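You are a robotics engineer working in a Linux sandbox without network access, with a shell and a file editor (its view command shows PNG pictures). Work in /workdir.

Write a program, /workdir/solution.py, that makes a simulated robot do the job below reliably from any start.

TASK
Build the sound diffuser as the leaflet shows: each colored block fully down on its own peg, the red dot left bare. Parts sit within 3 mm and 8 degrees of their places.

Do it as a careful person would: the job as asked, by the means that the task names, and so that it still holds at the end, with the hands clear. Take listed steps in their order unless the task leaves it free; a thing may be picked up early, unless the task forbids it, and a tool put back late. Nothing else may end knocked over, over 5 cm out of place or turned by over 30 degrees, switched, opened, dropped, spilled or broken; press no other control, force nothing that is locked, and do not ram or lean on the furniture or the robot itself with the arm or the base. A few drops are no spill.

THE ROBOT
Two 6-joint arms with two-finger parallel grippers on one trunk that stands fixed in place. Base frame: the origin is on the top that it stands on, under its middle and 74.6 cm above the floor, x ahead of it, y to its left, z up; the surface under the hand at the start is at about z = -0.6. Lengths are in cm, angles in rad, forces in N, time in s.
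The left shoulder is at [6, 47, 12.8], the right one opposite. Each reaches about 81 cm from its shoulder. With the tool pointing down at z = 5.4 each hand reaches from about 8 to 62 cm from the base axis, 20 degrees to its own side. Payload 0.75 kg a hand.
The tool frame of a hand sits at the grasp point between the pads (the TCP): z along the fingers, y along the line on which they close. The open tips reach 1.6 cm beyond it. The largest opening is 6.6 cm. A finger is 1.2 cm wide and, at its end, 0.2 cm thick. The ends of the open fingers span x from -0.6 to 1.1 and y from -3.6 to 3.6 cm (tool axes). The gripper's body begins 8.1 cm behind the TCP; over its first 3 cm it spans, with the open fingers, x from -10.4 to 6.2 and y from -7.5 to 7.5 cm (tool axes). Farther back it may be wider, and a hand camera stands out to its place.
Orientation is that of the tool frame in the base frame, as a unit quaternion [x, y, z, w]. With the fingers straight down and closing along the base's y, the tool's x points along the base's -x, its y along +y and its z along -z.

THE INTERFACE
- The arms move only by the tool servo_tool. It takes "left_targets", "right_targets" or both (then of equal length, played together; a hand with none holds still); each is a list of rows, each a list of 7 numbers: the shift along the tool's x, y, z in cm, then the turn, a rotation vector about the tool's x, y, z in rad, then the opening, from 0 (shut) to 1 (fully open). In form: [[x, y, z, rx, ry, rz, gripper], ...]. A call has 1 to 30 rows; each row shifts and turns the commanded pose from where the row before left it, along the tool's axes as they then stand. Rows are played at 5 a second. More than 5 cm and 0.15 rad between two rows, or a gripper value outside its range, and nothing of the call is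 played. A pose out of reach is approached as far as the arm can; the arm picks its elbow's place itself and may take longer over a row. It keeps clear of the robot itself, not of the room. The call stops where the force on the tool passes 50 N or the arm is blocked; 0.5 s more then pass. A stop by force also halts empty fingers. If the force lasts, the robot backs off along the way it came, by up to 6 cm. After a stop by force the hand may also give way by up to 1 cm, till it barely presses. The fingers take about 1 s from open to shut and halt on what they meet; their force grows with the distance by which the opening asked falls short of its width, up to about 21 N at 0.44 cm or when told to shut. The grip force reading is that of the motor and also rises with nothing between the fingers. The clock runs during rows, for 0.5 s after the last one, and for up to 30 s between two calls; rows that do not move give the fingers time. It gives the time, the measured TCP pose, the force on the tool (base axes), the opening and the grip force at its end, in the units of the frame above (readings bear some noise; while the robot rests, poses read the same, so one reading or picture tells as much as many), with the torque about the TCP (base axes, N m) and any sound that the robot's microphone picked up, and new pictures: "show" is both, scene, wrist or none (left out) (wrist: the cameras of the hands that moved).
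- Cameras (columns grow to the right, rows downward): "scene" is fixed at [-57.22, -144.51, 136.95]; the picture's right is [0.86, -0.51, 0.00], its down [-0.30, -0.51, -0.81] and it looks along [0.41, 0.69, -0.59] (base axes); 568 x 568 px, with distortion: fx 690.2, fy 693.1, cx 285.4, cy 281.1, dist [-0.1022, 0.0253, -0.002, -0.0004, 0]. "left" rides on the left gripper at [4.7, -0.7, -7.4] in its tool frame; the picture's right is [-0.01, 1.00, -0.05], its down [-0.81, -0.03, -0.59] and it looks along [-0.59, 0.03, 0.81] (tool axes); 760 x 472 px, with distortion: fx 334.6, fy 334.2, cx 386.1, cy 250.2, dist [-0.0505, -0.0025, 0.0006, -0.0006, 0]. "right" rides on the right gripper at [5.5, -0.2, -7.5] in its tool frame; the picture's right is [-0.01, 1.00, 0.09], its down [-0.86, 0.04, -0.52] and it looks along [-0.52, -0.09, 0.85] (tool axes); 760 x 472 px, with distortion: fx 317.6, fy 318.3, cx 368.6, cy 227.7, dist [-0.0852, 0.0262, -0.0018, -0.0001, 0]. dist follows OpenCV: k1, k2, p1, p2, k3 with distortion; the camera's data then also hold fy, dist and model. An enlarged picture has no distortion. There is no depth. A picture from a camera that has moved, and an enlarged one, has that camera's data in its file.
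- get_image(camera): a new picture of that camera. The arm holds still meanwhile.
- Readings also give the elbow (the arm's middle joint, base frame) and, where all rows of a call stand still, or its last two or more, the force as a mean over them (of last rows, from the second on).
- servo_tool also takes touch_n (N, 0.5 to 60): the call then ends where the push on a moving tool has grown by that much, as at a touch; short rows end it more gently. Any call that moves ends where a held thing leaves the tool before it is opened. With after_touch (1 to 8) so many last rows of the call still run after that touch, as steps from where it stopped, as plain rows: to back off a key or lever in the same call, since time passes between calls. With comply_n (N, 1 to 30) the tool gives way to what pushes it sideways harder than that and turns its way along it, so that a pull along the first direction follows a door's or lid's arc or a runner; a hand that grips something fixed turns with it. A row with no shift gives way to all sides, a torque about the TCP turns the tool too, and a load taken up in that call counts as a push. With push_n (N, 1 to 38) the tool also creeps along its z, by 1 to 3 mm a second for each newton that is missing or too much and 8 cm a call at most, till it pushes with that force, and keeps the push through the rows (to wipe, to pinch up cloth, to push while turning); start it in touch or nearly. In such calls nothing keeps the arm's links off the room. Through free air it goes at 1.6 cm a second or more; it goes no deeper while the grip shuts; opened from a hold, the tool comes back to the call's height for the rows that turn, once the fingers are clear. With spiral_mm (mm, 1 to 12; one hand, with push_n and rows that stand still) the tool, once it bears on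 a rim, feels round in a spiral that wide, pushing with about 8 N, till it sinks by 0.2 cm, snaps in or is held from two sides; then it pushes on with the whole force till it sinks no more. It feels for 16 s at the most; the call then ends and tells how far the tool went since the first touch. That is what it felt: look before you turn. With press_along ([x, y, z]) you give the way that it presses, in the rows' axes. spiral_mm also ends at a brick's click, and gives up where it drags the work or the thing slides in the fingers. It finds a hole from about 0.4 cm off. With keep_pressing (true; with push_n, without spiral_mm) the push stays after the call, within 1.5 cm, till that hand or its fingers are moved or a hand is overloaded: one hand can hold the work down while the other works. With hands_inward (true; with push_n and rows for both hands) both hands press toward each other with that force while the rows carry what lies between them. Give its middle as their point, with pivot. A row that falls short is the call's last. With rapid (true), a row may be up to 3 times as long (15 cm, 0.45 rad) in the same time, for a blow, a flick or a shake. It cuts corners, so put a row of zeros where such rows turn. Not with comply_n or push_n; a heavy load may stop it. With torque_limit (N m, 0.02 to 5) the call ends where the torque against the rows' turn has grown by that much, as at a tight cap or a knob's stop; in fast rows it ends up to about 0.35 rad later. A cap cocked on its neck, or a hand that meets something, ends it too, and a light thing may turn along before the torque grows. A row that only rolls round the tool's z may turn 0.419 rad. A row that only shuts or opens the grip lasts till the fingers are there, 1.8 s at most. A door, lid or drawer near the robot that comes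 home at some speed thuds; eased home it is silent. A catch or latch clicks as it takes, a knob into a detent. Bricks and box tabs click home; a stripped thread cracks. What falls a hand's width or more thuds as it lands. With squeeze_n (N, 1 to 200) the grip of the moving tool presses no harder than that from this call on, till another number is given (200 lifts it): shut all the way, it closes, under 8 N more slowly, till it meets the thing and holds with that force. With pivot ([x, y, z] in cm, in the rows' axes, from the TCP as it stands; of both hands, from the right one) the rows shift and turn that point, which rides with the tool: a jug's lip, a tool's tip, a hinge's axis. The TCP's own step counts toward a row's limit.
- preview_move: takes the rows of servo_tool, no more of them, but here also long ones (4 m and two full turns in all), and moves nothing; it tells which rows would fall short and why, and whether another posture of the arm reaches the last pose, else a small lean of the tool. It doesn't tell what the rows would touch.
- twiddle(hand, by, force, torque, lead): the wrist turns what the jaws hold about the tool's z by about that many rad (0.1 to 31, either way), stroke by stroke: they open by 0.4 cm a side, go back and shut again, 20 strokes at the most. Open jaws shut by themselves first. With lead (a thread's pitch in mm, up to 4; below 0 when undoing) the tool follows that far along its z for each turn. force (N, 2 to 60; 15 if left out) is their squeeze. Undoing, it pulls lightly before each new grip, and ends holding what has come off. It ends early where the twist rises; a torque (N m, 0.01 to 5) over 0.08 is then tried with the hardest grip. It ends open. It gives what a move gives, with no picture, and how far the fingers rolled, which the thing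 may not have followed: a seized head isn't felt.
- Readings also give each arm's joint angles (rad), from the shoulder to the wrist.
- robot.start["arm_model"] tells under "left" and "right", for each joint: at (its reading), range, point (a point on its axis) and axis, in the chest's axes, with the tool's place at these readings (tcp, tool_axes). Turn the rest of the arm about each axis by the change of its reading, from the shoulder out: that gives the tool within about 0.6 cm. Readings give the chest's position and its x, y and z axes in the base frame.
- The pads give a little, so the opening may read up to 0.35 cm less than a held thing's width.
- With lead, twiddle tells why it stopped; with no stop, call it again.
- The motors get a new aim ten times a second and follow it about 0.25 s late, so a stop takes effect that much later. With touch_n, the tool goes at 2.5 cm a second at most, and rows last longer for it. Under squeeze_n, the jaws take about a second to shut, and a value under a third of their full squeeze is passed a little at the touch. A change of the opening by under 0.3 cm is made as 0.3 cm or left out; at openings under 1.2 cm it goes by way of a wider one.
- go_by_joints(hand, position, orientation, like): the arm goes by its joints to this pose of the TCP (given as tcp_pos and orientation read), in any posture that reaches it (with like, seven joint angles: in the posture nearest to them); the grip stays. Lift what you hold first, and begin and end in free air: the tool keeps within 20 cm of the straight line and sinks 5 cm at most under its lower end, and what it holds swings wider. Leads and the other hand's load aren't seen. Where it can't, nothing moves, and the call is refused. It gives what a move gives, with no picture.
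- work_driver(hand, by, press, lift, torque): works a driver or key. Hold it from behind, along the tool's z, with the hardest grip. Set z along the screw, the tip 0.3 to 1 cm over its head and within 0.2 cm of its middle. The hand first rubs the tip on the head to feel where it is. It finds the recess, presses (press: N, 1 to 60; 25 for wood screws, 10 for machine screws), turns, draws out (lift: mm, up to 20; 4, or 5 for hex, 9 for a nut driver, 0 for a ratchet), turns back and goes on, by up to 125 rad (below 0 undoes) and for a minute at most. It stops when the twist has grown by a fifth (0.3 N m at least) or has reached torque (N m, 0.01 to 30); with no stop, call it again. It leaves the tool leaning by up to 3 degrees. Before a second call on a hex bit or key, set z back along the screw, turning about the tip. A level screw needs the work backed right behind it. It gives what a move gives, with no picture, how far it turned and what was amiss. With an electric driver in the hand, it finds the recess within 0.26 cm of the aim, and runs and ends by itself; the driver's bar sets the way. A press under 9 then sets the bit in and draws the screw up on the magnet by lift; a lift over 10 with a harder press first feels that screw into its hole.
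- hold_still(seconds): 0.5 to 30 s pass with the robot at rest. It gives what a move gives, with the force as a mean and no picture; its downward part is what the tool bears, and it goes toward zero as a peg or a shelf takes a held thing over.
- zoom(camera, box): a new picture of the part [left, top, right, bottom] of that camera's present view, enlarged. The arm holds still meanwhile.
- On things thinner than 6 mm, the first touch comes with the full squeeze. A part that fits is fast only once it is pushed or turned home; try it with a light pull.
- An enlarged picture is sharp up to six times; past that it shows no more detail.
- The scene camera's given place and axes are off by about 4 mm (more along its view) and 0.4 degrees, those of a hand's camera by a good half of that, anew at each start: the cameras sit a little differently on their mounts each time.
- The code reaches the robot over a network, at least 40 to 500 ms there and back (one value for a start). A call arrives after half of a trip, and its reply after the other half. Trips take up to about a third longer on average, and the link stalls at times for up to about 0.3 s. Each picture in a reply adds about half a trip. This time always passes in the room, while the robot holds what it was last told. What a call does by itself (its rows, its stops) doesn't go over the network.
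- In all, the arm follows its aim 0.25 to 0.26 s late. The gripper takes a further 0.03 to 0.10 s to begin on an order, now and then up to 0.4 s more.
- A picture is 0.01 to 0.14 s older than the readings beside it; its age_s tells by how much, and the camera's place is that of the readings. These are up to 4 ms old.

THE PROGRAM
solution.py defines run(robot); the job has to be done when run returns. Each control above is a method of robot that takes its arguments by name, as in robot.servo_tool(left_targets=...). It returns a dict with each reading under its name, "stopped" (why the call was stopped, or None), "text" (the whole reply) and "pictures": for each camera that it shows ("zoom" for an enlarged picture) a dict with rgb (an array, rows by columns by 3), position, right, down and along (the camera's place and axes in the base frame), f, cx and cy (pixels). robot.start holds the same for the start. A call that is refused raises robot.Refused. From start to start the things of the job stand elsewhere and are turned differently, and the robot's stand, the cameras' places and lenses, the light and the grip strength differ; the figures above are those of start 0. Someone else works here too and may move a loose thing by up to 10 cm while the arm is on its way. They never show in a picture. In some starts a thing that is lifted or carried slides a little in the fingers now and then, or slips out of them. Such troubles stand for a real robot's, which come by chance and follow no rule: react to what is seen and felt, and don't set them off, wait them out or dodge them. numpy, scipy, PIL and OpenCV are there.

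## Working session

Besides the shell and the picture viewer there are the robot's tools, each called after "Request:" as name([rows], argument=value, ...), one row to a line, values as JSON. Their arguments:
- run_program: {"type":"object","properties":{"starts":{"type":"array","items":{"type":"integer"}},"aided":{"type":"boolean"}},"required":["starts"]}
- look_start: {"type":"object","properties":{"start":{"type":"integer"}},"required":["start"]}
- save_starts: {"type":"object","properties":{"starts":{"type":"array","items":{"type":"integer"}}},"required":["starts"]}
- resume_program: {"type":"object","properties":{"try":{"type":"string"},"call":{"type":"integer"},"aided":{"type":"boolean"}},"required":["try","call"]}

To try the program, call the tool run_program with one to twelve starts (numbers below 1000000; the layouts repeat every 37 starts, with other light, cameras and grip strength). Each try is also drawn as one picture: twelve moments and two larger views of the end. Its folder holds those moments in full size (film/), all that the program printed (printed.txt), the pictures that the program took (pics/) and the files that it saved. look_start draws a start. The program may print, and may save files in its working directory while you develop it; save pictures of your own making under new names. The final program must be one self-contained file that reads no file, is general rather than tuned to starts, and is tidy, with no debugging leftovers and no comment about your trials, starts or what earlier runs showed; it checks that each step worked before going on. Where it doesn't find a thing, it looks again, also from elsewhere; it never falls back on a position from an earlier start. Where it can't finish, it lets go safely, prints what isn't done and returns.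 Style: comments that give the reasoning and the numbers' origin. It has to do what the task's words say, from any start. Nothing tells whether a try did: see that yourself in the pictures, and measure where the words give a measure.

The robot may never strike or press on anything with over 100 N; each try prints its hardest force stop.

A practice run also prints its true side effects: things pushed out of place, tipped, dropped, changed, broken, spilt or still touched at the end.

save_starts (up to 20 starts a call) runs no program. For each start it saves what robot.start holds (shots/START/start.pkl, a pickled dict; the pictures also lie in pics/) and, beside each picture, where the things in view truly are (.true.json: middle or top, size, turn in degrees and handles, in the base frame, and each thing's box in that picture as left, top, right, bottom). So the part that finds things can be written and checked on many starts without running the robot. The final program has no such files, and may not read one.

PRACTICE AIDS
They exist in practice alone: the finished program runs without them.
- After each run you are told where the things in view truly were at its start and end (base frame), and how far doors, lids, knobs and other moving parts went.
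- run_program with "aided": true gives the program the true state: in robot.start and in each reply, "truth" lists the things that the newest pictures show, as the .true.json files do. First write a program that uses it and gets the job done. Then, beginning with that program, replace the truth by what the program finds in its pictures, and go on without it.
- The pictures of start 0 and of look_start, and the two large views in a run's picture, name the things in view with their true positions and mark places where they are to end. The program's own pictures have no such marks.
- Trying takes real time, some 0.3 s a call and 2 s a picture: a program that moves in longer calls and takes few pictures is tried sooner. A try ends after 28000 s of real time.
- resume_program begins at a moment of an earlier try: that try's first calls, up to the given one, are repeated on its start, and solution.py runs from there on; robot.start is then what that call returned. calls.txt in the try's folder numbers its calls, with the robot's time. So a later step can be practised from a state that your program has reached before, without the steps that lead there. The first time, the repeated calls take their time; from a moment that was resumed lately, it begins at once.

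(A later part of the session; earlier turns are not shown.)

```bash
cd /workdir && cat src/70_job.py
```

```text
# ---------------------------------------------------------------- the job

# Points of the table that each hand looks at in turn. The views overlap and cover all that the arms reach.
SURVEY = ([(54, 38), (36, 40), (14, 38), (6, 16), (18, 22), (20, 6), (32, 18), (38, 8), (50, 20)],
          [(60, -16), (46, -18), (30, -20), (10, -20), (10, -4), (30, -4), (46, -4), (62, 0)])
SEARCH = list(itertools.product((16, 46), (-20, 8, 36)))     # where to look for a block that has gone missing


class GiveUp(Exception):
    """The job cannot be carried further."""


class Job:
    def __init__(self, robot):
        self.arms = [Arm(robot, side) for side in ("left", "right")]
        self.world, self.plan = None, {}
        self.focus = np.zeros(3)       # where the work was last going on

    # ---- looking

    def survey(self):
        """Map the table and read the leaflet, looking again from other places if either fails."""
        def swing_to(T):
            stopped = arm.drive.follow(swing(arm.linkage, arm.drive.reading, T))
            if stopped:           # a picture from where the hand has got to serves as well
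                print("While looking round:", stopped)

        for arm in self.arms:
            swing_to(shift(z=max(arm.rest[2, 3] - arm.tool[2, 3], 0)) @ arm.tool)
            swing_to(arm.rest)
        views = []
        for aside in ((0, 0), (5, -4), (-4, 5)):
            for arm, targets in zip(self.arms, SURVEY):
                own = []
                for target in targets:
                    swing_to(arm.viewpoint(np.add(target, aside)))
                    own.append(arm.eye.view())
                swing_to(arm.rest)
                if arm.eye.white is None:
                    arm.eye.set_up(own)
                for view in own:
                    view.prepare()
                views += own
            world, placed = map_table(views)
            leaflet = world and read_leaflet(placed, world.table)
            if leaflet:
                self.world, (self.plan, sheet) = world, leaflet
                world.fixtures = [sheet] + STANDS + walls(world, sheet)
                world.clutter = map_clutter(world, placed)
                return
        raise GiveUp("the leaflet's chart could not be read" if world else "the panel was not found")

    def look(self, arm):
        """Take a picture, and fit to it the block in the hand, the hand's pose and the things around."""
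        view = arm.eye.view()
        view.prepare()
        if arm.load:
            self.check_grip(arm)
            arm.hold = fit_hold(view, arm.load.kind, arm.hold, self.world.scale)
            arm.load.T = view.tool @ arm.hold
        locate(self.world, view, ((1.2, 0), (1.2, 2), (2, 0)))
        if arm.load:
            arm.load.T = view.tool @ arm.hold
        return view

    def confirm(self, view, bodies):
        """Things that are where they should be show over 75 % of their edges; moved ones show under half."""
        count, share = agreement(self.world, view, bodies)
        if count >= 20 and share < 0.55:
            raise Mishap(f"the {bodies[0].kind} part is not where it was")

    def look_at(self, target, merit):
        """Look from the best camera place by merit(places). A hand that holds a block does the looking itself."""
        arms = [arm for arm in self.arms if arm.load] or self.arms
        _, T, arm = max(((*arm.vantage(self.world, target, merit), arm) for arm in arms),
                        key=lambda option: option[0] - 0.2 * option[2].resting)
        if T is None:
            return []
        self.use(arm)
        arm.travel(self.world, T)
        if not arm.load:
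            arm.drive.set_opening(FULL_OPENING)
        return [self.look(arm)]

    def take_stock(self):
        """Find out anew where things are: round the last place of work and, while any is missing, farther off."""
        def novelty(cameras):
            apart = [norm(cameras - view.camera[:3, 3], axis=1) for view in views[-5:]]
            return np.min([np.full(len(cameras), 25)] + apart, axis=0) / 25 + unit(cameras - target)[:, 2]

        world, views = self.world, []
        for arm in self.arms:
            self.has_lost_block(arm)
        farther = sorted(SEARCH, key=lambda place: norm(place - self.focus[:2]))
        for place in [self.focus, self.focus, world.panel.T[:3, 3]] + farther:
            target, earlier = np.r_[place[:2], world.table + 3], len(views)
            for _ in range(3):
                views += self.look_at(target, novelty)
            if len(views) > earlier:
                check_panel(world, views[earlier:])
                revise(world, views[-6:], target, self.plan)
                if not any(world.missing(colour) for colour in COUNT):
                    break
        for block in world.in_state("askew"):
            for _ in range(3):
                if not block.hole_known:
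                    target = block.middle(world.scale)
                    views += self.look_at(target, lambda cameras: 4 * end_in_sight(world, block, cameras) + novelty(cameras))
                    find_hole(world, views[-6:], block)

    # ---- handling

    def use(self, arm):
        """The arms work in turn: the other one gets out of the way."""
        for other in self.arms:
            if other is not arm and not other.resting:
                other.travel(self.world, other.rest)

    def has_lost_block(self, arm):
        """The jaws shut further once a block has slipped out. Where it went, only pictures can tell."""
        width = BLOCK * self.world.scale
        lost = arm.load is not None and abs(arm.drive.width - width) > 0.7
        if lost:
            self.world.blocks.remove(arm.load)
            self.focus, arm.load = arm.tool[:3, 3], None
            arm.drive.set_opening(max(arm.drive.width, width) + FINGER_GAP)
        return lost

    def check_grip(self, arm):
        if self.has_lost_block(arm):
            raise Mishap("the block is not in the fingers")

    def take(self, move):
        arm, block, world = move.arm, move.block, self.world
        turn, self.focus = inverse(block.T) @ move.start, block.middle(world.scale)
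        # The hand comes down in the plane of its jaws.
        way = unit(UP - move.start[2, 1] * move.start[:3, 1])

        def grasp(rise=0.0):
            return shift(*rise * way) @ block.T @ turn @ inverse(move.hold)

        self.use(arm)
        # Things may have been moved: look from above the tallest of them, and again from just over the block.
        arm.travel(world, arm.above(grasp(3.5), max(grasp(7)[2, 3], world.table + 15)))
        arm.drive.set_opening(BLOCK * world.scale * abs(turn[0, :2]).sum() + FINGER_GAP)
        self.confirm(self.look(arm), [block])
        arm.settle(grasp(3.5), 0.4)
        self.confirm(self.look(arm), [block])
        arm.settle(grasp(3.5), 0.2)
        arm.settle(grasp(), 0.2)
        arm.drive.set_opening(0)
        arm.load, arm.hold, block.state = block, in_jaws(inverse(arm.tool) @ block.T @ turn), "held"
        self.check_grip(arm)
        arm.go(shift(*1.5 * way) @ arm.tool)
        self.look(arm)

    def let_go(self, arm, T, cell=None):
        block, arm.load = arm.load, None
        block.T, block.cell, block.state = T, cell, "proud" if cell else "loose" if T[2, 2] > 0.95 else "askew"
        arm.drive.set_opening(BLOCK * self.world.scale + FINGER_GAP)
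        arm.go(shift(z=3.5) @ arm.tool)

    def set_down(self, move):
        """Put the held block on the table."""
        arm, self.focus = move.arm, move.goal[:3, 3]
        arm.travel(self.world, shift(z=2.5) @ move.goal @ inverse(arm.hold))
        # The last aim lies a little too low, so that the block surely bears on the table when it is let go.
        for rise in (0.8, -0.25):
            self.look(arm)
            if has_slid(move):
                return
            arm.go(shift(z=rise) @ move.goal @ inverse(arm.hold), speed=3.0)
        self.let_go(arm, move.goal)

    def offset(self, move):
        """How the held block lies against its seat, from a new picture."""
        world = self.world
        self.confirm(self.look(move.arm), [world.panel] + world.in_state("seated"))
        return difference(move.block.T, world.seat(move.cell, move.goal))

    def line_up(self, move, rise):
        """Bring the held block to that height over its seat, by pictures that show both. False if it has slid."""
        arm, world = move.arm, self.world
        for _ in range(5):
            arm.settle(shift(z=rise) @ world.seat(move.cell, move.goal) @ inverse(arm.hold), 0.08, speed=5.0)
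            off = self.offset(move) - np.r_[rise * UP, 0, 0, 0]
            if has_slid(move):
                return False
            # The peg's chamfer takes up about 2.5 mm; half of that is left for the way down.
            if norm(off[:2]) < 0.13 and abs(off[2]) < 0.35 and norm(off[3:]) < 0.025:
                break
        if norm(off[:2]) > 0.25 or norm(off[3:]) > 0.05:
            raise Mishap("the block could not be lined up")
        return True

    def insert(self, move):
        """Push the held block home on its peg."""
        arm, world, self.focus = move.arm, self.world, move.goal[:3, 3]
        entry, peg = entry_height(world, move.cell), PEG_HEIGHT * world.scale

        def tool_at(rise):
            return shift(z=rise) @ world.seat(move.cell, move.goal) @ inverse(arm.hold)

        arm.travel(world, tool_at(entry + 1))
        self.offset(move)
        if has_slid(move) or (entry > peg + 1 and not self.line_up(move, entry)):
            return
        # The gap to its neighbours is 3 mm; the arm's drift is corrected above each one's top.
        for rise in np.arange(entry, peg + 2, -2.5 * world.scale)[1:]:
            arm.settle(tool_at(rise), 0.12, speed=5.0)
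        for _ in range(3):
            if not self.line_up(move, peg + 0.6):
                return
            arm.go(tool_at(peg - 0.45), speed=2.5)
            off = self.offset(move)
            # Once the peg is in the hole there is no way back: the panel would come up with the block.
            if off[2] < peg - 0.25 or (norm(off[:2]) < 0.25 and norm(off[3:]) < 0.06):
                break
        else:
            raise Mishap("the hole has missed the peg")
        felt_home = arm.push_down(tool_at(0), 14, 27)
        self.let_go(arm, world.seat(move.cell, move.goal), move.cell)
        self.check_seat(arm, move.block, felt_home)

    def press(self, block):
        """Press on the top of a block that the grip alone did not get home. A push fit takes 28 N at most."""
        world, self.focus = self.world, block.T[:3, 3]
        block.presses += 1
        arm, T = pressing_pose(world, self.arms, block)
        if not arm:
            raise Mishap(f"no hand can get at the {block.kind} block to press it down")
        top = HEIGHT[block.kind] * world.scale * UP
        touching = shift(*apply(block.T, top) - apply(world.seat(block.cell), top)) @ T
        self.use(arm)
        arm.drive.set_opening(0)
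        arm.travel(world, shift(z=2) @ touching)
        arm.settle(shift(z=0.4) @ touching, 0.25, speed=3.0)
        felt_home = arm.push_down(T, 27, 33)
        arm.go(shift(z=max(2, entry_height(world, block.cell) - top[2])) @ arm.tool)
        arm.drive.set_opening(FULL_OPENING)
        self.check_seat(arm, block, felt_home)

    def check_seat(self, arm, block, felt_home):
        """Measure how a block sits on its peg, and count it as seated if it is fully down and upright."""
        world = self.world
        if not fit_on_peg(world, [self.look(arm)], block):
            world.blocks.remove(block)
            raise Mishap("the block has not stayed on its peg")
        off = difference(block.T, world.seat(block.cell, block.T))
        # The picture gives the height to about 1 mm. It gets more leeway where the hand has felt a firm stop.
        if off[2] < 0.12 + 0.13 * felt_home + 0.08 * block.presses and norm(off[3:5]) < 0.06 + 0.02 * block.presses:
            block.T, block.state, world.setbacks = world.seat(block.cell, block.T), "seated", 0
        elif block.presses > 1 and off[2] > 0.8 * PEG_HEIGHT:
            block.state, block.cell, block.presses, block.hole_known = "askew", None, 0, False
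            raise Mishap("the block does not go onto its peg")
        else:
            place_block(world, block, self.plan)

    # ---- the whole

    def open_cells(self, colour):
        filled = [block.cell for block in self.world.in_state("seated")]
        return [cell for cell in PEG_CELLS if self.plan[cell] == colour and cell not in filled]

    def unfinished(self):
        """The colours that still have a peg to be filled, in the leaflet's order."""
        return [colour for colour in HEIGHT if self.open_cells(colour)]

    def step(self):
        """Do the next thing: bring on the block in the hand, press one that stands proud, or fetch another."""
        world, colour = self.world, self.unfinished()[0]
        holder = next((arm for arm in self.arms if arm.load), None)
        blocks = [block for block in world.in_state("loose", "askew") if block.kind == colour]
        if holder:
            move = onward_move(world, holder, self.open_cells(colour) if holder.load.kind == colour else [])
        elif world.in_state("proud"):
            return self.press(world.in_state("proud")[0])
        elif blocks:
            move = next_move(world, self.arms, blocks, self.open_cells(colour))
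        else:
            raise Mishap(f"a {colour} block is missing")
        if not move.arm:
            raise Mishap(f"there is no way to get a {colour} block to its peg")
        if not holder:
            self.take(move)
        if not has_slid(move):
            (self.insert if move.cell else self.set_down)(move)

    def build(self):
        self.survey()
        world, self.focus = self.world, self.world.panel.T[:3, 3]
        in_doubt = any(world.missing(colour) for colour in COUNT)
        for _ in range(8 * len(PEG_CELLS)):
            try:
                if in_doubt or not self.unfinished():      # the finished work, too, is looked over once more
                    self.take_stock()
                if not self.unfinished():
                    return
                in_doubt = False
                self.step()
            except Mishap as mishap:
                in_doubt, world.setbacks = True, world.setbacks + 1
                if world.setbacks > 8:
                    raise GiveUp(mishap) from None
                print("Looking again:", mishap)
        raise GiveUp("too many steps were needed")

    def withdraw(self):
        """Put down what is still held, and take both hands away."""
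        for arm in self.arms:
            for _ in range(4):
                try:
                    if arm.load and not self.has_lost_block(arm):
                        move = onward_move(self.world, arm, [])
                        if move.arm:
                            self.set_down(move)
                    elif not arm.resting:
                        arm.travel(self.world, arm.rest)
                except Mishap as mishap:
                    print("While withdrawing:", mishap)


def run(robot):
    job = Job(robot)
    try:
        job.build()
        print("The diffuser is built.")
    except (GiveUp, robot.Refused) as reason:
        print("Not finished:", reason)
        for colour in job.unfinished() if job.world else COUNT:
            print(f"Not every {colour} block is down on its peg.")
    if job.world:
        job.withdraw()
```

```bash
cd /workdir && cat src/47_track.py
```

```text
# ---------------------------------------------------------------- keeping track

def refit_block(views, kind, T, screens, scale, slack, spread, anchor):
    """Fit a block from the pose T. If edges stay unmatched, also search by steps of that spread about the anchor.

    Returns the share of its edges that was found, and its pose.
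    """
    def fitted(guess):
        body = Body(kind, guess)
        fit_body(views, body, screens, scale, slack, (6, 4, 3, 2, 2))
        return edges_found(views, [body], screens, scale)[1], body.T

    near = fitted(T)
    if near[0] > 0.85:
        return near
    guesses = stepped(T, anchor, np.random.default_rng(0).normal(0, spread, (3000, 6)))
    depths = [view.expected(screens, scale)[0] + 0.3 for view in views]
    far = fitted(best_pose(views, SHAPES[kind], guesses, scale, np.array(spread) / 4, anchor, depths)[1])
    return far if far[0] > near[0] + 0.1 else near


def in_jaws(hold):
    """The nearest hold that the jaws allow: they centre a block and lie flat on two of its sides."""
    return pose((0, np.arctan2(hold[0, 2], hold[2, 2]), 0), hold[:3, 3] * (1, 0, 1))


def fit_hold(view, kind, hold, scale):
    """The pose, in tool axes, of the block in the fingers. It can slide and swing only in the plane of their pads."""
    tool, view.tool, hold = view.tool, np.eye(4), in_jaws(hold)
    _, hold = refit_block([view], kind, hold, [], scale, (0.2, 0.08, 0.2, 0.012, 0.04, 0.02),
                          (0.6, 0, 0.6, 0, 0.25, 0), apply(inverse(hold), PADS))
    view.tool = tool
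    return hold


def fit_on_peg(world, views, block):
    """Fit a block that was left on a peg, where it may stand proud or cocked. Returns whether it is there."""
    share, block.T = refit_block(views, block.kind, world.seat(block.cell, block.T),
                                 [body for body in world.bodies() if body is not block], world.scale,
                                 (0.15, 0.15, 0.3, 0.02, 0.02, 0.04), (0.15, 0.15, 0.6, 0.12, 0.12, 0.05), UP)
    return share > 0.5


def place_block(world, block, plan):
    """Give a newly found block its state: upright on the table, caught on a peg meant for it, or askew."""
    block.state, block.cell = "askew", None
    if block.T[2, 2] > 0.99 and block.T[2, 3] < world.table + 0.6:
        block.T, block.state = pose(yaw_of(block.T) * UP, (*block.middle(world.scale)[:2], world.table)), "loose"
    for cell in PEG_CELLS:
        off = difference(block.T, world.seat(cell, block.T))
        # Level with the peg's top, the hole has to be well over it; lower down, it must have found the peg.
        caught = norm(off[:2]) < 0.4 and abs(off[5]) < 0.2 or norm(off[:2]) < 1 and off[2] < 0.7 * PEG_HEIGHT
        if plan[cell] == block.kind and caught and off[2] < 1.5 * PEG_HEIGHT and norm(off[3:5]) < 0.3:
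            block.state, block.cell = "proud", cell


def odd_places(world, views, scenes, colour, around):
    """Up to four points in space where the views agree on something of that colour that the world doesn't hold."""
    grid = np.moveaxis(np.mgrid[-20:21, -20:21, 1:18], 0, -1) + (*around[:2], world.table)
    votes = np.zeros(grid.shape[:3])
    for view, (depths, colours) in zip(views, scenes):
        known = np.zeros_like(view.edges)
        known[view.index(visible_edges(view, world.bodies(), world.bodies(), world.scale, spacing=3)[2])] = True
        # A thing is odd by its colour or, like cream on the table, by lying between edges that nothing explains.
        odd = ~grown(~grown(view.edges & ~grown(known, 4) & ~view.blind, 25), 24)
        odd |= ~np.take_along_axis(view.classes, colours[None], 0)[0]
        at = view.index(view.project(grid))
        shown = ~view.blind[at] & (norm(grid - view.camera[:3, 3], axis=-1) < depths[at])
        votes += shown * np.where(view.classes[COLOURS.index(colour)], odd, -1)[at]
    votes = ndimage.uniform_filter(votes, 3) * (world.room(grid, world.bodies()) > 1)
    places = []
    while len(places) < 4 and votes.max() > 0.8:
        places.append(grid.reshape(-1, 3)[ndimage.gaussian_filter(np.maximum(votes, 0) ** 4, 1).argmax()])
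        votes[norm(grid - places[-1], axis=-1) < 4.5] = 0
    return places


def stray_blocks(world, views, colour, around):
    """Blocks of that colour in any attitude, as they may lie after a fall, that roughly fit all the views."""
    shape, scale, random = SHAPES[colour], world.scale, np.random.default_rng(0)
    scenes = [view.expected(world.bodies(), scale) for view in views]
    half, depths = shape.boxes[0, 1] * scale, [scene[0] + 0.3 for scene in scenes]
    for place in odd_places(world, views, scenes, colour, around):
        anchors = random.normal(0, 0.6, (8000, 3)) + np.outer(random.uniform(1.5, 2 * half[2] - 1.5, 8000), UP)
        guesses = poses_through(Rotation.from_quat(random.normal(size=(8000, 4))), anchors, place)
        lowest = guesses[:, 2, 3] + guesses[:, 2, 2] * half[2] - abs(guesses[:, 2, :3]) @ half
        guesses[:, 2, 3] += np.maximum(world.table - lowest, 0)
        yield Body(colour, best_pose(views, shape, guesses, scale, (0.4, 0.4, 0.6, 0.15, 0.15, 0.15), half * UP, depths, 5)[1])


def overlap(world, block):
    """How deep a block would reach into the table or into other things."""
    points = apply(block.T, block.shape.spot_places[:, 0] * world.scale)
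    points = np.vstack([points, (points + block.middle(world.scale)) / 2])
    depths = [-box_distance(points, body.T @ pose(at=body.shape.boxes[0, 0] * world.scale), body.shape.boxes[0, 1] * world.scale)
              for body in world.bodies() if body is not block]
    return max(np.max(depths), world.table - points[:, 2].min())


def find_missing(world, views, colour, around):
    """The best supported block of that colour that the world doesn't hold yet, or None."""
    flat = (block for view in views for lying in (False, True) for _, block in find_blocks(world, view, colour, lying))
    best, most = None, 12
    for candidates in (flat, stray_blocks(world, views, colour, around)):
        for block in candidates:
            fit_body(views, block, world.bodies(), world.scale, SLACK["askew"])
            votes = support(world, views, block)
            if votes > most and overlap(world, block) < 0.5:
                best, most = block, votes
        if best and edges_found(views, [best], world.bodies(), world.scale)[1] > 0.8:
            break
    return best


def find_hole(world, views, block):
    """Turn a block's pose so that its hole is where the views show it, or opposite an end that they show plain."""
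    def turned(T, turn):
        return T @ pose(at=middle) @ pose(turn) @ pose(at=-middle)

    def hole_votes(T):
        facing_it = [view for view in views if unit(T[:3, 3] - view.camera[:3, 3]) @ T[:3, 2] > 0.3]
        count, share = edges_found(facing_it, [Body("hole", T)], others, world.scale, spacing=3)
        return count * (share - 0.3)

    middle, others = block.shape.boxes[0, 0] * world.scale, [body for body in world.bodies() if body is not block]
    options = []
    # A cream block is so nearly a cube that any of its axes may have been taken for the short one.
    for turn in np.pi / 2 * np.eye(3)[[2, 0, 1] if block.kind == "cream" else [2]]:
        body = Body(block.kind, turned(block.T, turn))
        fit_body(views, body, others, world.scale, SLACK["askew"])
        share, ends = edges_found(views, [body], others, world.scale)[1], [body.T, turned(body.T, (0, np.pi, 0))]
        votes = [hole_votes(T) for T in ends]
        lead = votes[0] - votes[1]
        options.append((share + max(*votes, 0) / 30, ends[int(lead < 0)], abs(lead) > 3 and max(votes) > -2))
    _, block.T, block.hole_known = max(options, key=lambda option: option[0])


def end_in_sight(world, block, cameras):
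    """How squarely each camera place faces an end of the block, where nothing stands between."""
    merits = []
    for way in (-1, 1):
        T, half = block.box(world.scale)
        end = apply(T, way * half * UP)
        sights = unit(cameras - end)
        lines = end + np.linspace(sights, 15 * sights, 15, axis=1)
        merits.append(way * sights @ T[:3, 2] * (world.room(lines, [b for b in world.bodies() if b is not block]).min(1) > 0.3))
    return np.max(merits, axis=0)


def check_panel(world, views):
    """Follow the panel if it has been moved, which someone may do by up to 10 cm."""
    def share():
        return edges_found(views, [world.panel] + world.in_state("seated"), world.bodies(), world.scale)

    places, (count, before) = [body.T for body in world.bodies()], share()
    if count > 60 and before < 0.75:
        refind_panel(world, views, 12)
        if share()[1] > max(before + 0.1, 0.45):
            for view in views:
                locate(world, view)
        else:
            for body, T in zip(world.bodies(), places):
                body.T = T


def revise(world, views, around, plan):
    """Drop the blocks that fresh views don't show where they were, and look for all that are missing."""
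    def doubtful(block):
        count, share = edges_found(views, [block], world.bodies(), world.scale)
        if block.state == "seated":        # its lower edges lie in dark gaps, and it doesn't come off by itself
            return count > 60 and share < 0.25
        return block.state != "held" and count > 20 and (share < 0.65 or support(world, views, block) < 0)

    doubted = [block for block in world.blocks if doubtful(block)]
    world.blocks = [block for block in world.blocks if block not in doubted]
    for colour in reversed(HEIGHT):
        while world.missing(colour) and (block := find_missing(world, views, colour, around)):
            find_hole(world, views, block)
            place_block(world, block, plan)
            world.blocks.append(block)
    # Some were only hidden by a block that had fallen in front of them.
    for block in doubted:
        if world.missing(block.kind) and overlap(world, block) < 0.5 and support(world, views, block) > -5:
            world.blocks.append(block)
```

```bash
cd /workdir && cat src/00_head.py src/10_geometry.py src/20_shapes.py src/30_view.py
```

```text
import itertools
from collections import namedtuple

import cv2
import numpy as np
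from numpy.linalg import norm
from scipy import ndimage
from scipy.spatial.transform import Rotation

# ---------------------------------------------------------------- poses (4 x 4 matrices)

UP = np.array([0.0, 0.0, 1.0])
DOWNWARD = np.diag([-1.0, 1.0, -1.0])     # the tool's axes with the fingers straight down


def pose(turn=(0, 0, 0), at=(0, 0, 0)):
    """Pose from a rotation (matrix or vector) and a position."""
    T = np.eye(4)
    turn = np.asarray(turn, float)
    T[:3, :3] = turn if turn.ndim == 2 else cv2.Rodrigues(turn)[0]
    T[:3, 3] = at
    return T


def shift(x=0.0, y=0.0, z=0.0):
    return pose(at=(x, y, z))


def inverse(T):
    return pose(T[:3, :3].T, -T[:3, :3].T @ T[:3, 3])


def apply(T, points):
    return np.asarray(points) @ T[:3, :3].T + T[:3, 3]


def difference(A, B):
    """Shift and rotation vector, in the outer axes, that lead from pose B to pose A."""
    return np.r_[A[:3, 3] - B[:3, 3], Rotation.from_matrix(A[:3, :3] @ B[:3, :3].T).as_rotvec()]


def moved(T, step):
    """The pose T after a step as difference() gives it."""
    return pose(pose(step[3:])[:3, :3] @ T[:3, :3], T[:3, 3] + step[:3])


def yaw_of(T):
    return np.arctan2(T[1, 0], T[0, 0])


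def wrap(angle, period=2 * np.pi):
    return (angle + period / 2) % period - period / 2


def unit(v):
    return v / (norm(v, axis=-1, keepdims=True) + 1e-12)


def box_distance(points, T, half):
    """Distance to a box with that pose and those half sizes; negative inside."""
    beyond = abs(apply(inverse(T), points)) - half
    return norm(np.maximum(beyond, 0), axis=-1) + np.minimum(beyond.max(-1), 0)
# ---------------------------------------------------------------- the things

# The kit's proportions in cm, measured in enlarged pictures. Its overall size is found anew by the cameras.
HEIGHT = {"cream": 3.5, "orange": 6.0, "teal": 8.5, "brown": 11.0}   # in the order of the leaflet's steps
COUNT = {"cream": 4, "orange": 4, "teal": 4, "brown": 3}             # the leaflet's parts list
BLOCK, BLOCK_ROUNDING, HOLE = 4.0, 0.08, 1.75
PANEL, SLAB, PITCH, DOT = 19.8, 2.1, 4.3, 3.0
PEG, PEG_SHOULDER, PEG_TOP, PEG_HEIGHT = 1.6, 1.0, 1.2, 1.2
CELLS = list(itertools.product(range(4), repeat=2))
DOT_CELL = (3, 0)             # this defines the axes of both the panel and its chart
PEG_CELLS = [cell for cell in CELLS if cell != DOT_CELL]
CHART_SCALE, LEAFLET_LEAN = 0.555, np.pi / 3                          # of the drawing; from the table
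SHEET = np.array([(-64.0, -12.2, -30), (15.9, 45.3, 0.3)])           # sheet and prop, about the full-size drawing
CLUTTER_ORIGIN = np.array([0.0, -50.0, 1.0])                         # corner of the grid that maps other things
FULL_OPENING = 6.6
PADS = np.array([0.4, 0, 1.6])     # in tool axes: the fingers touch with their very tips
COLOURS = ["cream", "orange", "teal", "brown", "wood", "red", "pale", "tinted"]
CORNERS = np.array(list(itertools.product((-1, 1), repeat=3)))
SQUARE = np.array([(-1, -1, 0), (1, -1, 0), (1, 1, 0), (-1, 1, 0)]) / 2


def cell_place(cell, z=0.0):
    return np.array([(cell[0] - 1.5) * PITCH, (cell[1] - 1.5) * PITCH, z])


class Shape:
    """What a rigid thing looks like.

    edges: rows of (start, end, normal of one face, normal of the other face)
    spots: (point, normal, colour) on its faces
    boxes: (centre, half sizes) of its solid parts
    """

    def __init__(self, edges, spots=(), boxes=(), rounding=0.0):
        self.edges, self.spots, self.rounding = np.array(edges, float), list(spots), rounding
        self.boxes = np.array(boxes, float).reshape(-1, 2, 3)
        self.spot_places = np.array([spot[:2] for spot in spots], float).reshape(-1, 2, 3)
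        self.spot_colours = np.array([COLOURS.index(spot[2]) for spot in spots], int)
        self.lengths = norm(self.edges[:, 1] - self.edges[:, 0], axis=1)

    def sample(self, counts):
        """So many points on each edge, each with the edge's direction and its two face normals."""
        edges = np.repeat(self.edges, counts, axis=0)
        share = np.concatenate([(np.arange(n) + 0.75) / (n + 0.5) for n in counts])[:, None]
        run = edges[:, 1] - edges[:, 0]
        return edges[:, 0] + share * run, unit(run), edges[:, 2], edges[:, 3]


def facing(sight, first, second):
    """Which edges show along the lines of sight, and which of them lie on the outline.

    The blunt edge between a peg's top and its chamfer has too little contrast unless it is on the outline.
    """
    a, b = (sight * first).sum(-1) < 0, (sight * second).sum(-1) < 0
    faint = ((first * second).sum(-1) > 0.5) & (second[..., 2] > 0.99) & (first[..., 2] < 0.99)
    return np.where(faint, a ^ b, a | b), a ^ b


def square_prism(rings, centre=(0, 0, 0)):
    """Edges of a solid with a square section, given as (width, height) rings from the bottom up."""
    edges = []
    for quarter in range(4):
        out, side = pose(quarter * np.pi / 2 * UP)[:3, :2].T
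        ends = [[centre + (out + way * side) * width / 2 + z * UP for way in (-1, 1)] for width, z in rings]
        slopes = [(a[0] - b[0]) / 2 / (b[1] - a[1]) for a, b in zip(rings, rings[1:])]
        faces = [-UP] + [unit(out + slope * UP) for slope in slopes] + [UP]
        edges += [(*ring, faces[i], faces[i + 1]) for i, ring in enumerate(ends)]
        edges.append((ends[0][1], ends[1][1], out, side))
    return edges


def block_shape(colour):
    """A block, with its origin in the middle of the face that has the hole."""
    half = np.array([BLOCK, BLOCK, HEIGHT[colour]]) / 2
    spots = []
    for axis, way in itertools.product(range(3), (-1, 1)):
        normal, a, b = np.roll(np.eye(3), -axis, axis=0)
        spots += [((way * normal + u * a + v * b + UP) * half, way * normal, colour)
                  for u, v in itertools.product((-0.7, 0, 0.7), repeat=2) if u or v]
    return Shape(square_prism([(BLOCK, 0), (BLOCK, HEIGHT[colour])]), spots, [(half * UP, half)], BLOCK_ROUNDING)


def panel_shape():
    """The panel, with its origin on the table under its middle."""
    edges = square_prism([(PANEL, 0), (PANEL, SLAB)])
    boxes = [(SLAB / 2 * UP, (PANEL / 2, PANEL / 2, SLAB / 2))]
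    for cell in PEG_CELLS:
        edges += square_prism([(PEG, 0), (PEG, PEG_SHOULDER), (PEG_TOP, PEG_HEIGHT)], cell_place(cell, SLAB))
        boxes.append((cell_place(cell, SLAB + PEG_SHOULDER / 2), (PEG / 2, PEG / 2, PEG_SHOULDER / 2)))
    between = np.array([-9.1, -PITCH, 0, PITCH, 9.1])
    spots = [((x, y, SLAB), UP, "wood") for x, y in itertools.product(between, repeat=2)]
    spots += [(cell_place(DOT_CELL, SLAB) + 0.3 * DOT * np.array([np.cos(a), np.sin(a), 0]), UP, "red")
              for a in np.arange(8) * np.pi / 4]
    return Shape(edges, spots, boxes)


def chart_shape():
    """The leaflet's FROM ABOVE drawing, at the size of the panel that it shows."""
    squares = [(np.zeros(3), PANEL)] + [(cell_place(cell), BLOCK) for cell in CELLS]
    rim = np.linspace(SQUARE, np.roll(SQUARE, 1, axis=0), 6).reshape(-1, 3) * PANEL
    spots = [(0.93 * point, UP, "tinted") for point in rim] + [(1.1 * point, UP, "pale") for point in rim]
    return Shape([(centre + width * SQUARE[i - 1], centre + width * SQUARE[i], UP, UP)
                  for centre, width in squares for i in range(4)], spots)


def finger_outline(opening, way):
    """Corners of a finger's outline as its hand's camera sees it, in tool axes, from the near root to the far one."""
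    outline = np.array([(1.555, 1.368, -1.5), (0.897, 0.141, 1.6), (0.897, -0.046, 1.6),
                        (-0.081, -0.046, 1.6), (-1.939, 0.43, -4.0)])
    return (outline + (0, opening / 2, 0)) * (1, way, 1)


SHAPES = {colour: block_shape(colour) for colour in HEIGHT} | {
    "panel": panel_shape(), "chart": chart_shape(),
    "hole": Shape([(HOLE * SQUARE[i - 1], HOLE * SQUARE[i], -UP, -UP) for i in range(4)])}


class Body:
    """A thing at a pose.

    A block's state is 'loose' (upright on the table), 'askew' (lying anyhow), 'held',
    'proud' (on its peg, but not known to be fully down) or 'seated'.
    """

    def __init__(self, kind, T, state="loose"):
        self.kind, self.shape, self.T, self.state = kind, SHAPES[kind], T, state
        self.cell, self.presses = None, 0      # the peg that it is on, and how often it was pressed there
        self.hole_known = True

    def middle(self, scale):
        return apply(self.T, self.shape.boxes[0, 0] * scale)

    def box(self, scale):
        """Pose and half sizes of the box round it, pegs included."""
        half = self.shape.boxes.sum(1).max(0) * (1, 1, 0.5) * scale
        return self.T @ shift(z=half[2]), half


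class World:
    """The kit as last seen. The panel's origin also gives the table's height."""

    def __init__(self):
        self.scale, self.panel, self.blocks = 1.0, None, []
        self.fixtures, self.clutter = [], None     # boxes as (pose, half sizes); a grid of distances
        self.setbacks = 0                          # mishaps since a block was last seated

    @property
    def table(self):
        return self.panel.T[2, 3]

    def bodies(self):
        return ([self.panel] if self.panel else []) + self.blocks

    def landmarks(self):
        return [body for body in self.bodies() if body.state not in ("held", "proud")]

    def in_state(self, *states):
        return [block for block in self.blocks if block.state in states]

    def missing(self, colour):
        return COUNT[colour] - sum(block.kind == colour for block in self.blocks)

    def off_clutter(self, places):
        """Rough distance to the things that are not of the kit."""
        cells = np.maximum(places - CLUTTER_ORIGIN, (-np.inf, -np.inf, 0))
        return ndimage.map_coordinates(self.clutter, np.moveaxis(cells, -1, 0), order=1, cval=8) - 0.5

    def room(self, places, bodies):
        """Distance to the nearest of these bodies, the fixtures and the clutter."""
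        boxes = self.fixtures + [body.box(self.scale) for body in bodies]
        return np.min([self.off_clutter(places)] + [box_distance(places, *box) for box in boxes], axis=0)

    def seat(self, cell, like=None):
        """Pose of a block fully down on a peg, in the quarter turn nearest to the pose `like`."""
        T = self.panel.T @ pose(at=cell_place(cell, SLAB) * self.scale)
        return T if like is None else nearest_quarter(T, like)


def nearest_quarter(T, like):
    turn = yaw_of(inverse(T) @ like)
    return T @ pose((turn - wrap(turn, np.pi / 2)) * UP)
# ---------------------------------------------------------------- pictures

class View:
    """One picture of a hand's camera, with what is believed about the pose it was taken from."""

    def __init__(self, picture, reading, opening, eye):
        self.reading, self.opening, self.eye, self.tool = reading, opening, eye, eye.true_pose(reading)
        self.focal = np.array([picture["f"], picture.get("fy", picture["f"])])
        self.centre = np.array([picture["cx"], picture["cy"]])
        self.lens = np.array(picture.get("dist", np.zeros(5)))
        # The lens polynomial folds over far off the axis; it is used only as far as it keeps rising.
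        r = np.linspace(0, 3, 301)
        bent = r * (1 + self.lens[0] * r ** 2 + self.lens[1] * r ** 4)
        rising = np.cumprod(np.gradient(bent, r) > 0.15) > 0
        self.radii, self.bent_radii = r[rising], bent[rising]
        self.image = cv2.GaussianBlur(np.asarray(picture["rgb"], np.float32), (0, 0), 0.7)
        self.size = np.array(self.image.shape[1::-1])
        self._map_edges()

    @property
    def camera(self):
        return self.tool @ self.eye.mount

    def project(self, points, camera=None):
        q = apply(inverse(self.camera if camera is None else camera), points)
        x, y = np.moveaxis(q[..., :2] / np.maximum(q[..., 2:], 0.05), -1, 0)
        k1, k2, p1, p2 = self.lens[:4]
        r2 = np.minimum(x * x + y * y, self.radii[-1] ** 2)
        gain = 1 + k1 * r2 + k2 * r2 * r2 + np.clip(2 * (p1 * y + p2 * x), -0.05, 0.05)
        return np.stack([x * gain + p2 * r2, y * gain + p1 * r2], -1) * self.focal + self.centre

    def rays(self, pixels):
        bent = (np.asarray(pixels) - self.centre) / self.focal
        flat = unit(bent) * np.interp(norm(bent, axis=-1, keepdims=True), self.bent_radii, self.radii)
        return unit(np.concatenate([flat, np.ones_like(flat[..., :1])], -1)) @ self.camera[:3, :3].T

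    def at_height(self, pixels, z):
        rays, origin = self.rays(pixels), self.camera[:3, 3]
        return origin + rays * ((z - origin[2]) / np.minimum(rays[..., 2], -0.02))[..., None]

    def index(self, pixels):
        """Row and column indices; pixels outside the picture land on its rim, which counts as blind."""
        pixels = np.clip(np.round(pixels), 0, self.size - 1).astype(int)
        return pixels[..., 1], pixels[..., 0]

    def _map_edges(self):
        """Thin colour edges, and for twelve directions the distance to the nearest edge running that way."""
        image = cv2.GaussianBlur(self.image, (0, 0), 0.8)
        gx, gy = cv2.Sobel(image, -1, 1, 0), cv2.Sobel(image, -1, 0, 1)
        xx, yy, xy = (gx * gx).sum(2), (gy * gy).sum(2), (gx * gy).sum(2)
        across = np.arctan2(2 * xy, xx - yy) / 2
        strength = 500 * np.sqrt(xx + yy) / (image.mean(2) + 60)
        floor = max(45, 2.5 * np.median(strength))   # most pixels are plain, so the median is the grain
        self.edges = cv2.Canny((strength * np.cos(across)).astype(np.int16),
                               (strength * np.sin(across)).astype(np.int16), floor, 2 * floor, L2gradient=True) > 0
        self.edge_angles = (across + np.pi / 2).astype(np.float16)
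        self.distances = np.empty((12, *self.edges.shape), np.uint8)      # in fifths of a pixel
        for k in range(12):
            others = np.ones(self.edges.shape, np.uint8)
            others[self.edges] = abs(wrap(self.edge_angles[self.edges] - k * np.pi / 12, np.pi)) > 0.3
            self.distances[k] = np.minimum(5.2 * cv2.distanceTransform(others, cv2.DIST_L2, 3), 255)

    def edge_match(self, pixels, tangents, spread):
        """Near 1 where an edge runs along the tangent within `spread` pixels, else near 0."""
        k = np.round(np.arctan2(tangents[..., 1], tangents[..., 0]) * 12 / np.pi).astype(int) % 12
        inside = ((pixels > 0) & (pixels < self.size - 1)).all(-1)
        return inside * np.exp(-0.5 * (self.distances[(k, *self.index(pixels))] / 5 / spread) ** 2)

    def nearest_edges(self, pixels, tangents, reach):
        """Sub-pixel offset of the likeliest edge across each tangent (NaN for none), and the normals."""
        normals = tangents[:, ::-1] * (-1, 1)
        if not len(pixels):
            return np.zeros(0), normals
        steps = np.arange(-reach - 1, reach + 1.1, 0.5)
        lines = pixels[:, None] + steps[:, None] * normals[:, None]
        profile = np.mean([cv2.remap(self.image, (lines + along * tangents[:, None]).astype(np.float32), None,
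                                     cv2.INTER_CUBIC, borderMode=cv2.BORDER_REPLICATE)
                           for along in (-2.4, -0.8, 0.8, 2.4)], axis=0)
        slope = norm(profile[:, 2:] - profile[:, :-2], axis=2)
        before, peak, after, steps = slope[:, :-2], slope[:, 1:-1], slope[:, 2:], steps[2:-2]
        # Ripples beside a strong edge come from the camera's sharpening and are no edges.
        floor = np.maximum(2.5, 0.2 * slope.max(1, keepdims=True))
        merit = ((peak > before) & (peak >= after) & (peak > floor)) * np.sqrt(peak) * np.exp(-2 * (steps / reach) ** 2)
        best = np.arange(len(pixels)), merit.argmax(1)
        offset = steps[best[1]] + 0.25 * (before - after)[best] / np.minimum((before - 2 * peak + after)[best], -1e-6)
        return np.where(merit[best] > 0, offset, np.nan), normals

    def prepare(self):
        """Mark what the fingers hide, and sort the pixels into generous, overlapping colour classes."""
        blind = np.ones(self.edges.shape, np.uint8)
        blind[1:-1, 1:-1] = 0
        for way in (-1, 1):
            corners = np.vstack([(2.9, way * (self.opening / 2 + 2.5), -4.6), finger_outline(self.opening, way)])
            ring = self.project(np.linspace(corners[:-1], corners[1:], 8, axis=1).reshape(-1, 3), self.eye.mount)
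            beyond = [6 * ring[-1] - 5 * ring[-8], self.centre + (3000 * way, 3000), 3 * ring[0] - 2 * ring[15]]
            cv2.fillPoly(blind, [np.vstack([ring, beyond]).astype(np.int32)], 1)
        rows, columns = np.indices(blind.shape)
        blind[np.hypot(columns - self.centre[0], rows - self.centre[1]) > 0.97 * self.bent_radii[-1] * self.focal[0]] = 1
        self.blind = grown(blind, 4)
        self.classes = colour_classes(cv2.GaussianBlur(self.image, (0, 0), 1.0) / self.eye.white)

    def silhouette(self, bodies, scale):
        mask = np.zeros(self.edges.shape, np.uint8)
        for body in bodies:
            points = apply(body.T, body.shape.sample(np.ceil(body.shape.lengths).astype(int))[0] * scale)
            points = np.vstack([points, apply(body.T, (body.shape.boxes[0, 0] + CORNERS * body.shape.boxes[0, 1]) * scale)])
            points = points[(points - self.camera[:3, 3]) @ self.camera[:3, 2] > 1]
            if len(points):
                cv2.fillConvexPoly(mask, cv2.convexHull(np.round(self.project(points)).astype(np.int32)), 1)
        return mask > 0

    def expected(self, bodies, scale):
        """For each pixel, how far off the nearest of the bodies is, and its colour's number (else the table's)."""
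        depths, colours = np.full(self.edges.shape, np.inf), np.full(self.edges.shape, COLOURS.index("pale"))
        for body in bodies:
            at, (T, half) = np.nonzero(self.silhouette([body], scale)), body.box(scale)
            rays = self.rays(np.c_[at[1], at[0]]) @ T[:3, :3] + 1e-9
            enter = ((-np.sign(rays) * half - apply(inverse(T), self.camera[:3, 3])) / rays).max(1)
            colours[at] = np.where(enter < depths[at], body.shape.spot_colours[0], colours[at])
            depths[at] = np.minimum(enter, depths[at])
        return depths, colours


def grown(mask, pixels):
    disc = cv2.getStructuringElement(cv2.MORPH_ELLIPSE, (2 * pixels + 1,) * 2)
    return cv2.dilate(mask.astype(np.uint8), disc) > 0


def blobs(mask, least):
    """The pixels (column, row) of each patch of the mask with at least that area, the largest first."""
    _, labels, stats, _ = cv2.connectedComponentsWithStats(grown(~grown(~mask, 2), 2).astype(np.uint8))
    order = [i for i in np.argsort(-stats[:, 4]) if i and stats[i, 4] >= least]
    return [np.argwhere(labels == i)[:, ::-1] for i in order]


def colour_classes(relative):
    """Masks in the order of COLOURS, from colours divided by the table's, which cancels the light's tint.

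    The bounds are in log ratios and lie between the clusters that the things' pixels form.
    Cream is too like the table to be told from it by colour alone.
    """
    r, g, b = np.moveaxis(np.log(relative + 0.04), -1, 0)
    reddish, yellowish, light = r - g, g - b, np.maximum(r, g)
    warm = reddish + yellowish
    return np.array([
        (yellowish > -0.15) & (yellowish < 0.4) & (abs(reddish) < 0.22) & (light > -0.8),
        (reddish > 0.28) & (warm > np.maximum(0.8, 0.45 - light)) & (yellowish > 0.25),
        reddish < -0.25,
        (reddish > 0.13) & (reddish < 0.65) & (light < -0.25) & (warm < 0.7 - light) & (yellowish > -0.03),
        (reddish > 0.03) & (reddish < 0.45) & (yellowish > 0.1) & (light > -0.7),
        (reddish > 0.55) & (yellowish < 0.75 * reddish - 0.2) & (light > -1.0),
        (abs(reddish) < 0.15) & (abs(yellowish) < 0.22) & (light > -1.0),
        warm > 0.3])


def camera_pose(picture):
    axes = Rotation.from_matrix(np.c_[picture["right"], picture["down"], picture["along"]])
    return pose(axes.as_matrix(), picture["position"])


class Eye:
    """A hand's camera: how it sits on the tool, and how the tool's true pose differs from its reading.

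    A Kalman filter learns that difference from the pictures. Most of it is an offset in each joint.
    The last six states hold what is left at the present posture; they fade as the arm moves on.
    """

    # Spreads in cm and rad: joint offsets, offsets fixed in the base and in the tool, and the local rest.
    LOCAL = np.array([0.07] * 3 + [0.0025] * 3)
    SPREAD = np.r_[0.012, 0.005, 0.007, 0.04, 0.025, 0.05, [0.18] * 3, [0.003] * 3, [0.07] * 3, [0.004] * 3, LOCAL]
    PLAY = np.array([0.025] * 3 + [0.001] * 3)    # from one picture to the next

    def __init__(self, drive, picture):
        self.drive = drive
        self.mount = self.given_mount = inverse(drive.reading) @ camera_pose(picture)
        self.white, self.posture = None, drive.linkage.joints(drive.reading)
        self.offsets = np.zeros(6)                # the joint offsets about which the model is linear
        self.forget()

    def forget(self):
        self.state, self.covariance = np.zeros(24), np.diag(self.SPREAD ** 2)

    def view(self):
        drive = self.drive
        picture = drive.robot.get_image(camera=drive.side)["pictures"][drive.side]
        return View(picture, camera_pose(picture) @ inverse(self.given_mount), drive.width, self)

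    def set_up(self, views):
        """Correct the mount by the outline of the hand's own fingers, and take the table's colour as white."""
        lines = np.array([np.linspace(outline[i], outline[i + 1], 14)[1:-1] for i in (0, 2, 3)
                          for outline in (finger_outline(views[0].opening, way) for way in (-1, 1))])
        points, runs = lines.reshape(-1, 3), np.gradient(lines, axis=1).reshape(-1, 3)
        given, lens = self.mount, views[0]
        spread = np.array([0.2, 0.2, 0.25, 0.004, 0.004, 0.008])   # the mounts' stated error
        tangents = unit(lens.project(points + 0.01 * runs, given) - lens.project(points, given))

        def merit(steps, blur):
            pixels = lens.project(displaced(points, steps, given[:3, 3]), given)
            return np.mean([view.edge_match(pixels, tangents, blur).sum(1) for view in views], axis=0)

        step = climb(merit, np.diag(spread ** 2), (10, 7, 5, 3, 2))
        for reach in (4, 3, 2):
            pixels = lens.project(points, moved(given, step))
            found = [view.nearest_edges(pixels, tangents, reach) for view in views]
            offsets, normals = np.ma.median(np.ma.masked_invalid([f[0] for f in found]), axis=0), found[0][1]
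            usable = ((pixels > 4) & (pixels < lens.size - 5)).all(1)
            weights = usable / np.hypot(0.4, offsets.filled(1e3))
            slopes = np.stack([((lens.project(points, moved(given, step + 1e-4 * d)) - pixels) * normals).sum(1) / 1e-4
                               for d in np.eye(6)], 1)
            step += np.linalg.lstsq(np.vstack([slopes * weights[:, None], np.diag(1 / spread)]),
                                    np.r_[offsets.filled(0) * weights, -step / spread], rcond=None)[0]
        self.mount = moved(given, step)
        # Most of what lies ahead of the fingers is table: its colour is the mode of those pixels.
        shades = np.log(np.vstack([view.image[:view.size[1] // 3:6, ::6].reshape(-1, 3) for view in views]) + 1)
        mode = np.median(shades, axis=0)
        for window in (0.15, 0.1, 0.07, 0.05):
            off = shades - mode
            mode = np.median(shades[(np.ptp(off, axis=1) < window) & (off[:, 1] > -0.4)], axis=0)
        self.white = np.exp(mode).astype(np.float32)

    def _model(self, reading):
        """Matrix and constant that turn the filter's state into the pose error at a reading."""
        linkage = self.drive.linkage
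        q = linkage.joints(reading)
        (axes, origins), tool = linkage.axes(q + self.offsets), linkage.tool(q + self.offsets)
        joints = np.vstack([np.cross(axes, tool[:3, 3] - origins).T, axes.T])
        return (np.hstack([joints, np.eye(6), np.kron(np.eye(2), tool[:3, :3]), np.eye(6)]),
                difference(tool, linkage.tool(q)) - joints @ self.offsets)

    def _kept(self, reading):
        return np.r_[np.ones(18), [np.exp(-norm(self.drive.linkage.joints(reading) - self.posture) / 1.5)] * 6]

    def move_on(self, reading):
        kept = self._kept(reading)
        self.state = self.state * kept
        self.covariance = self.covariance * np.outer(kept, kept) + np.diag((1 - kept ** 2) * self.SPREAD ** 2)
        self.posture = self.drive.linkage.joints(reading)

    def true_pose(self, reading):
        matrix, constant = self._model(reading)
        return moved(reading, matrix @ (self.state * self._kept(reading)) + constant)

    def reading_for(self, T):
        """What the motors read when the tool truly is at T."""
        reading = T
        for _ in range(4):
            reading = moved(reading, difference(T, self.true_pose(reading)))
        return reading

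    def expect(self, views):
        """Model matrix, mean and covariance of the pose errors of several views together."""
        matrix, constant = (np.concatenate(part) for part in zip(*(self._model(view.reading) for view in views)))
        own = np.tile(self.PLAY if len(views) == 1 else self.LOCAL, len(views))
        return matrix, matrix @ self.state + constant, matrix @ self.covariance @ matrix.T + np.diag(own ** 2)

    def learn(self, views, covariance):
        """Take in the views' fitted poses, whose errors are known to within that covariance."""
        matrix, mean, before = self.expect(views)
        gain = self.covariance @ matrix.T @ np.linalg.inv(before)
        self.state = self.state + gain @ (np.concatenate([difference(v.tool, v.reading) for v in views]) - mean)
        self.covariance = self.covariance - gain @ (before - covariance) @ gain.T
        self.covariance, self.offsets = (self.covariance + self.covariance.T) / 2, self.state[:6]


def displaced(points, steps, pivot):
    """Where the points seem to go when the camera makes each of the small steps about the pivot."""
    return points - steps[:, None, :3] - np.cross(steps[:, None, 3:], points - pivot)


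def climb(merit, covariance, blurs, tries=500):
    """Cross-entropy search for the step with the best merit(steps, blur), as the blur narrows."""
    random, best = np.random.default_rng(0), np.zeros(len(covariance))
    for blur in blurs:
        steps = np.vstack([best, random.multivariate_normal(best, covariance, tries, check_valid="ignore")])
        elite = steps[np.argsort(-merit(steps, blur))[:tries // 15]]
        best, covariance = elite[:4].mean(0), 1.3 * np.cov(elite.T)
    return best
```

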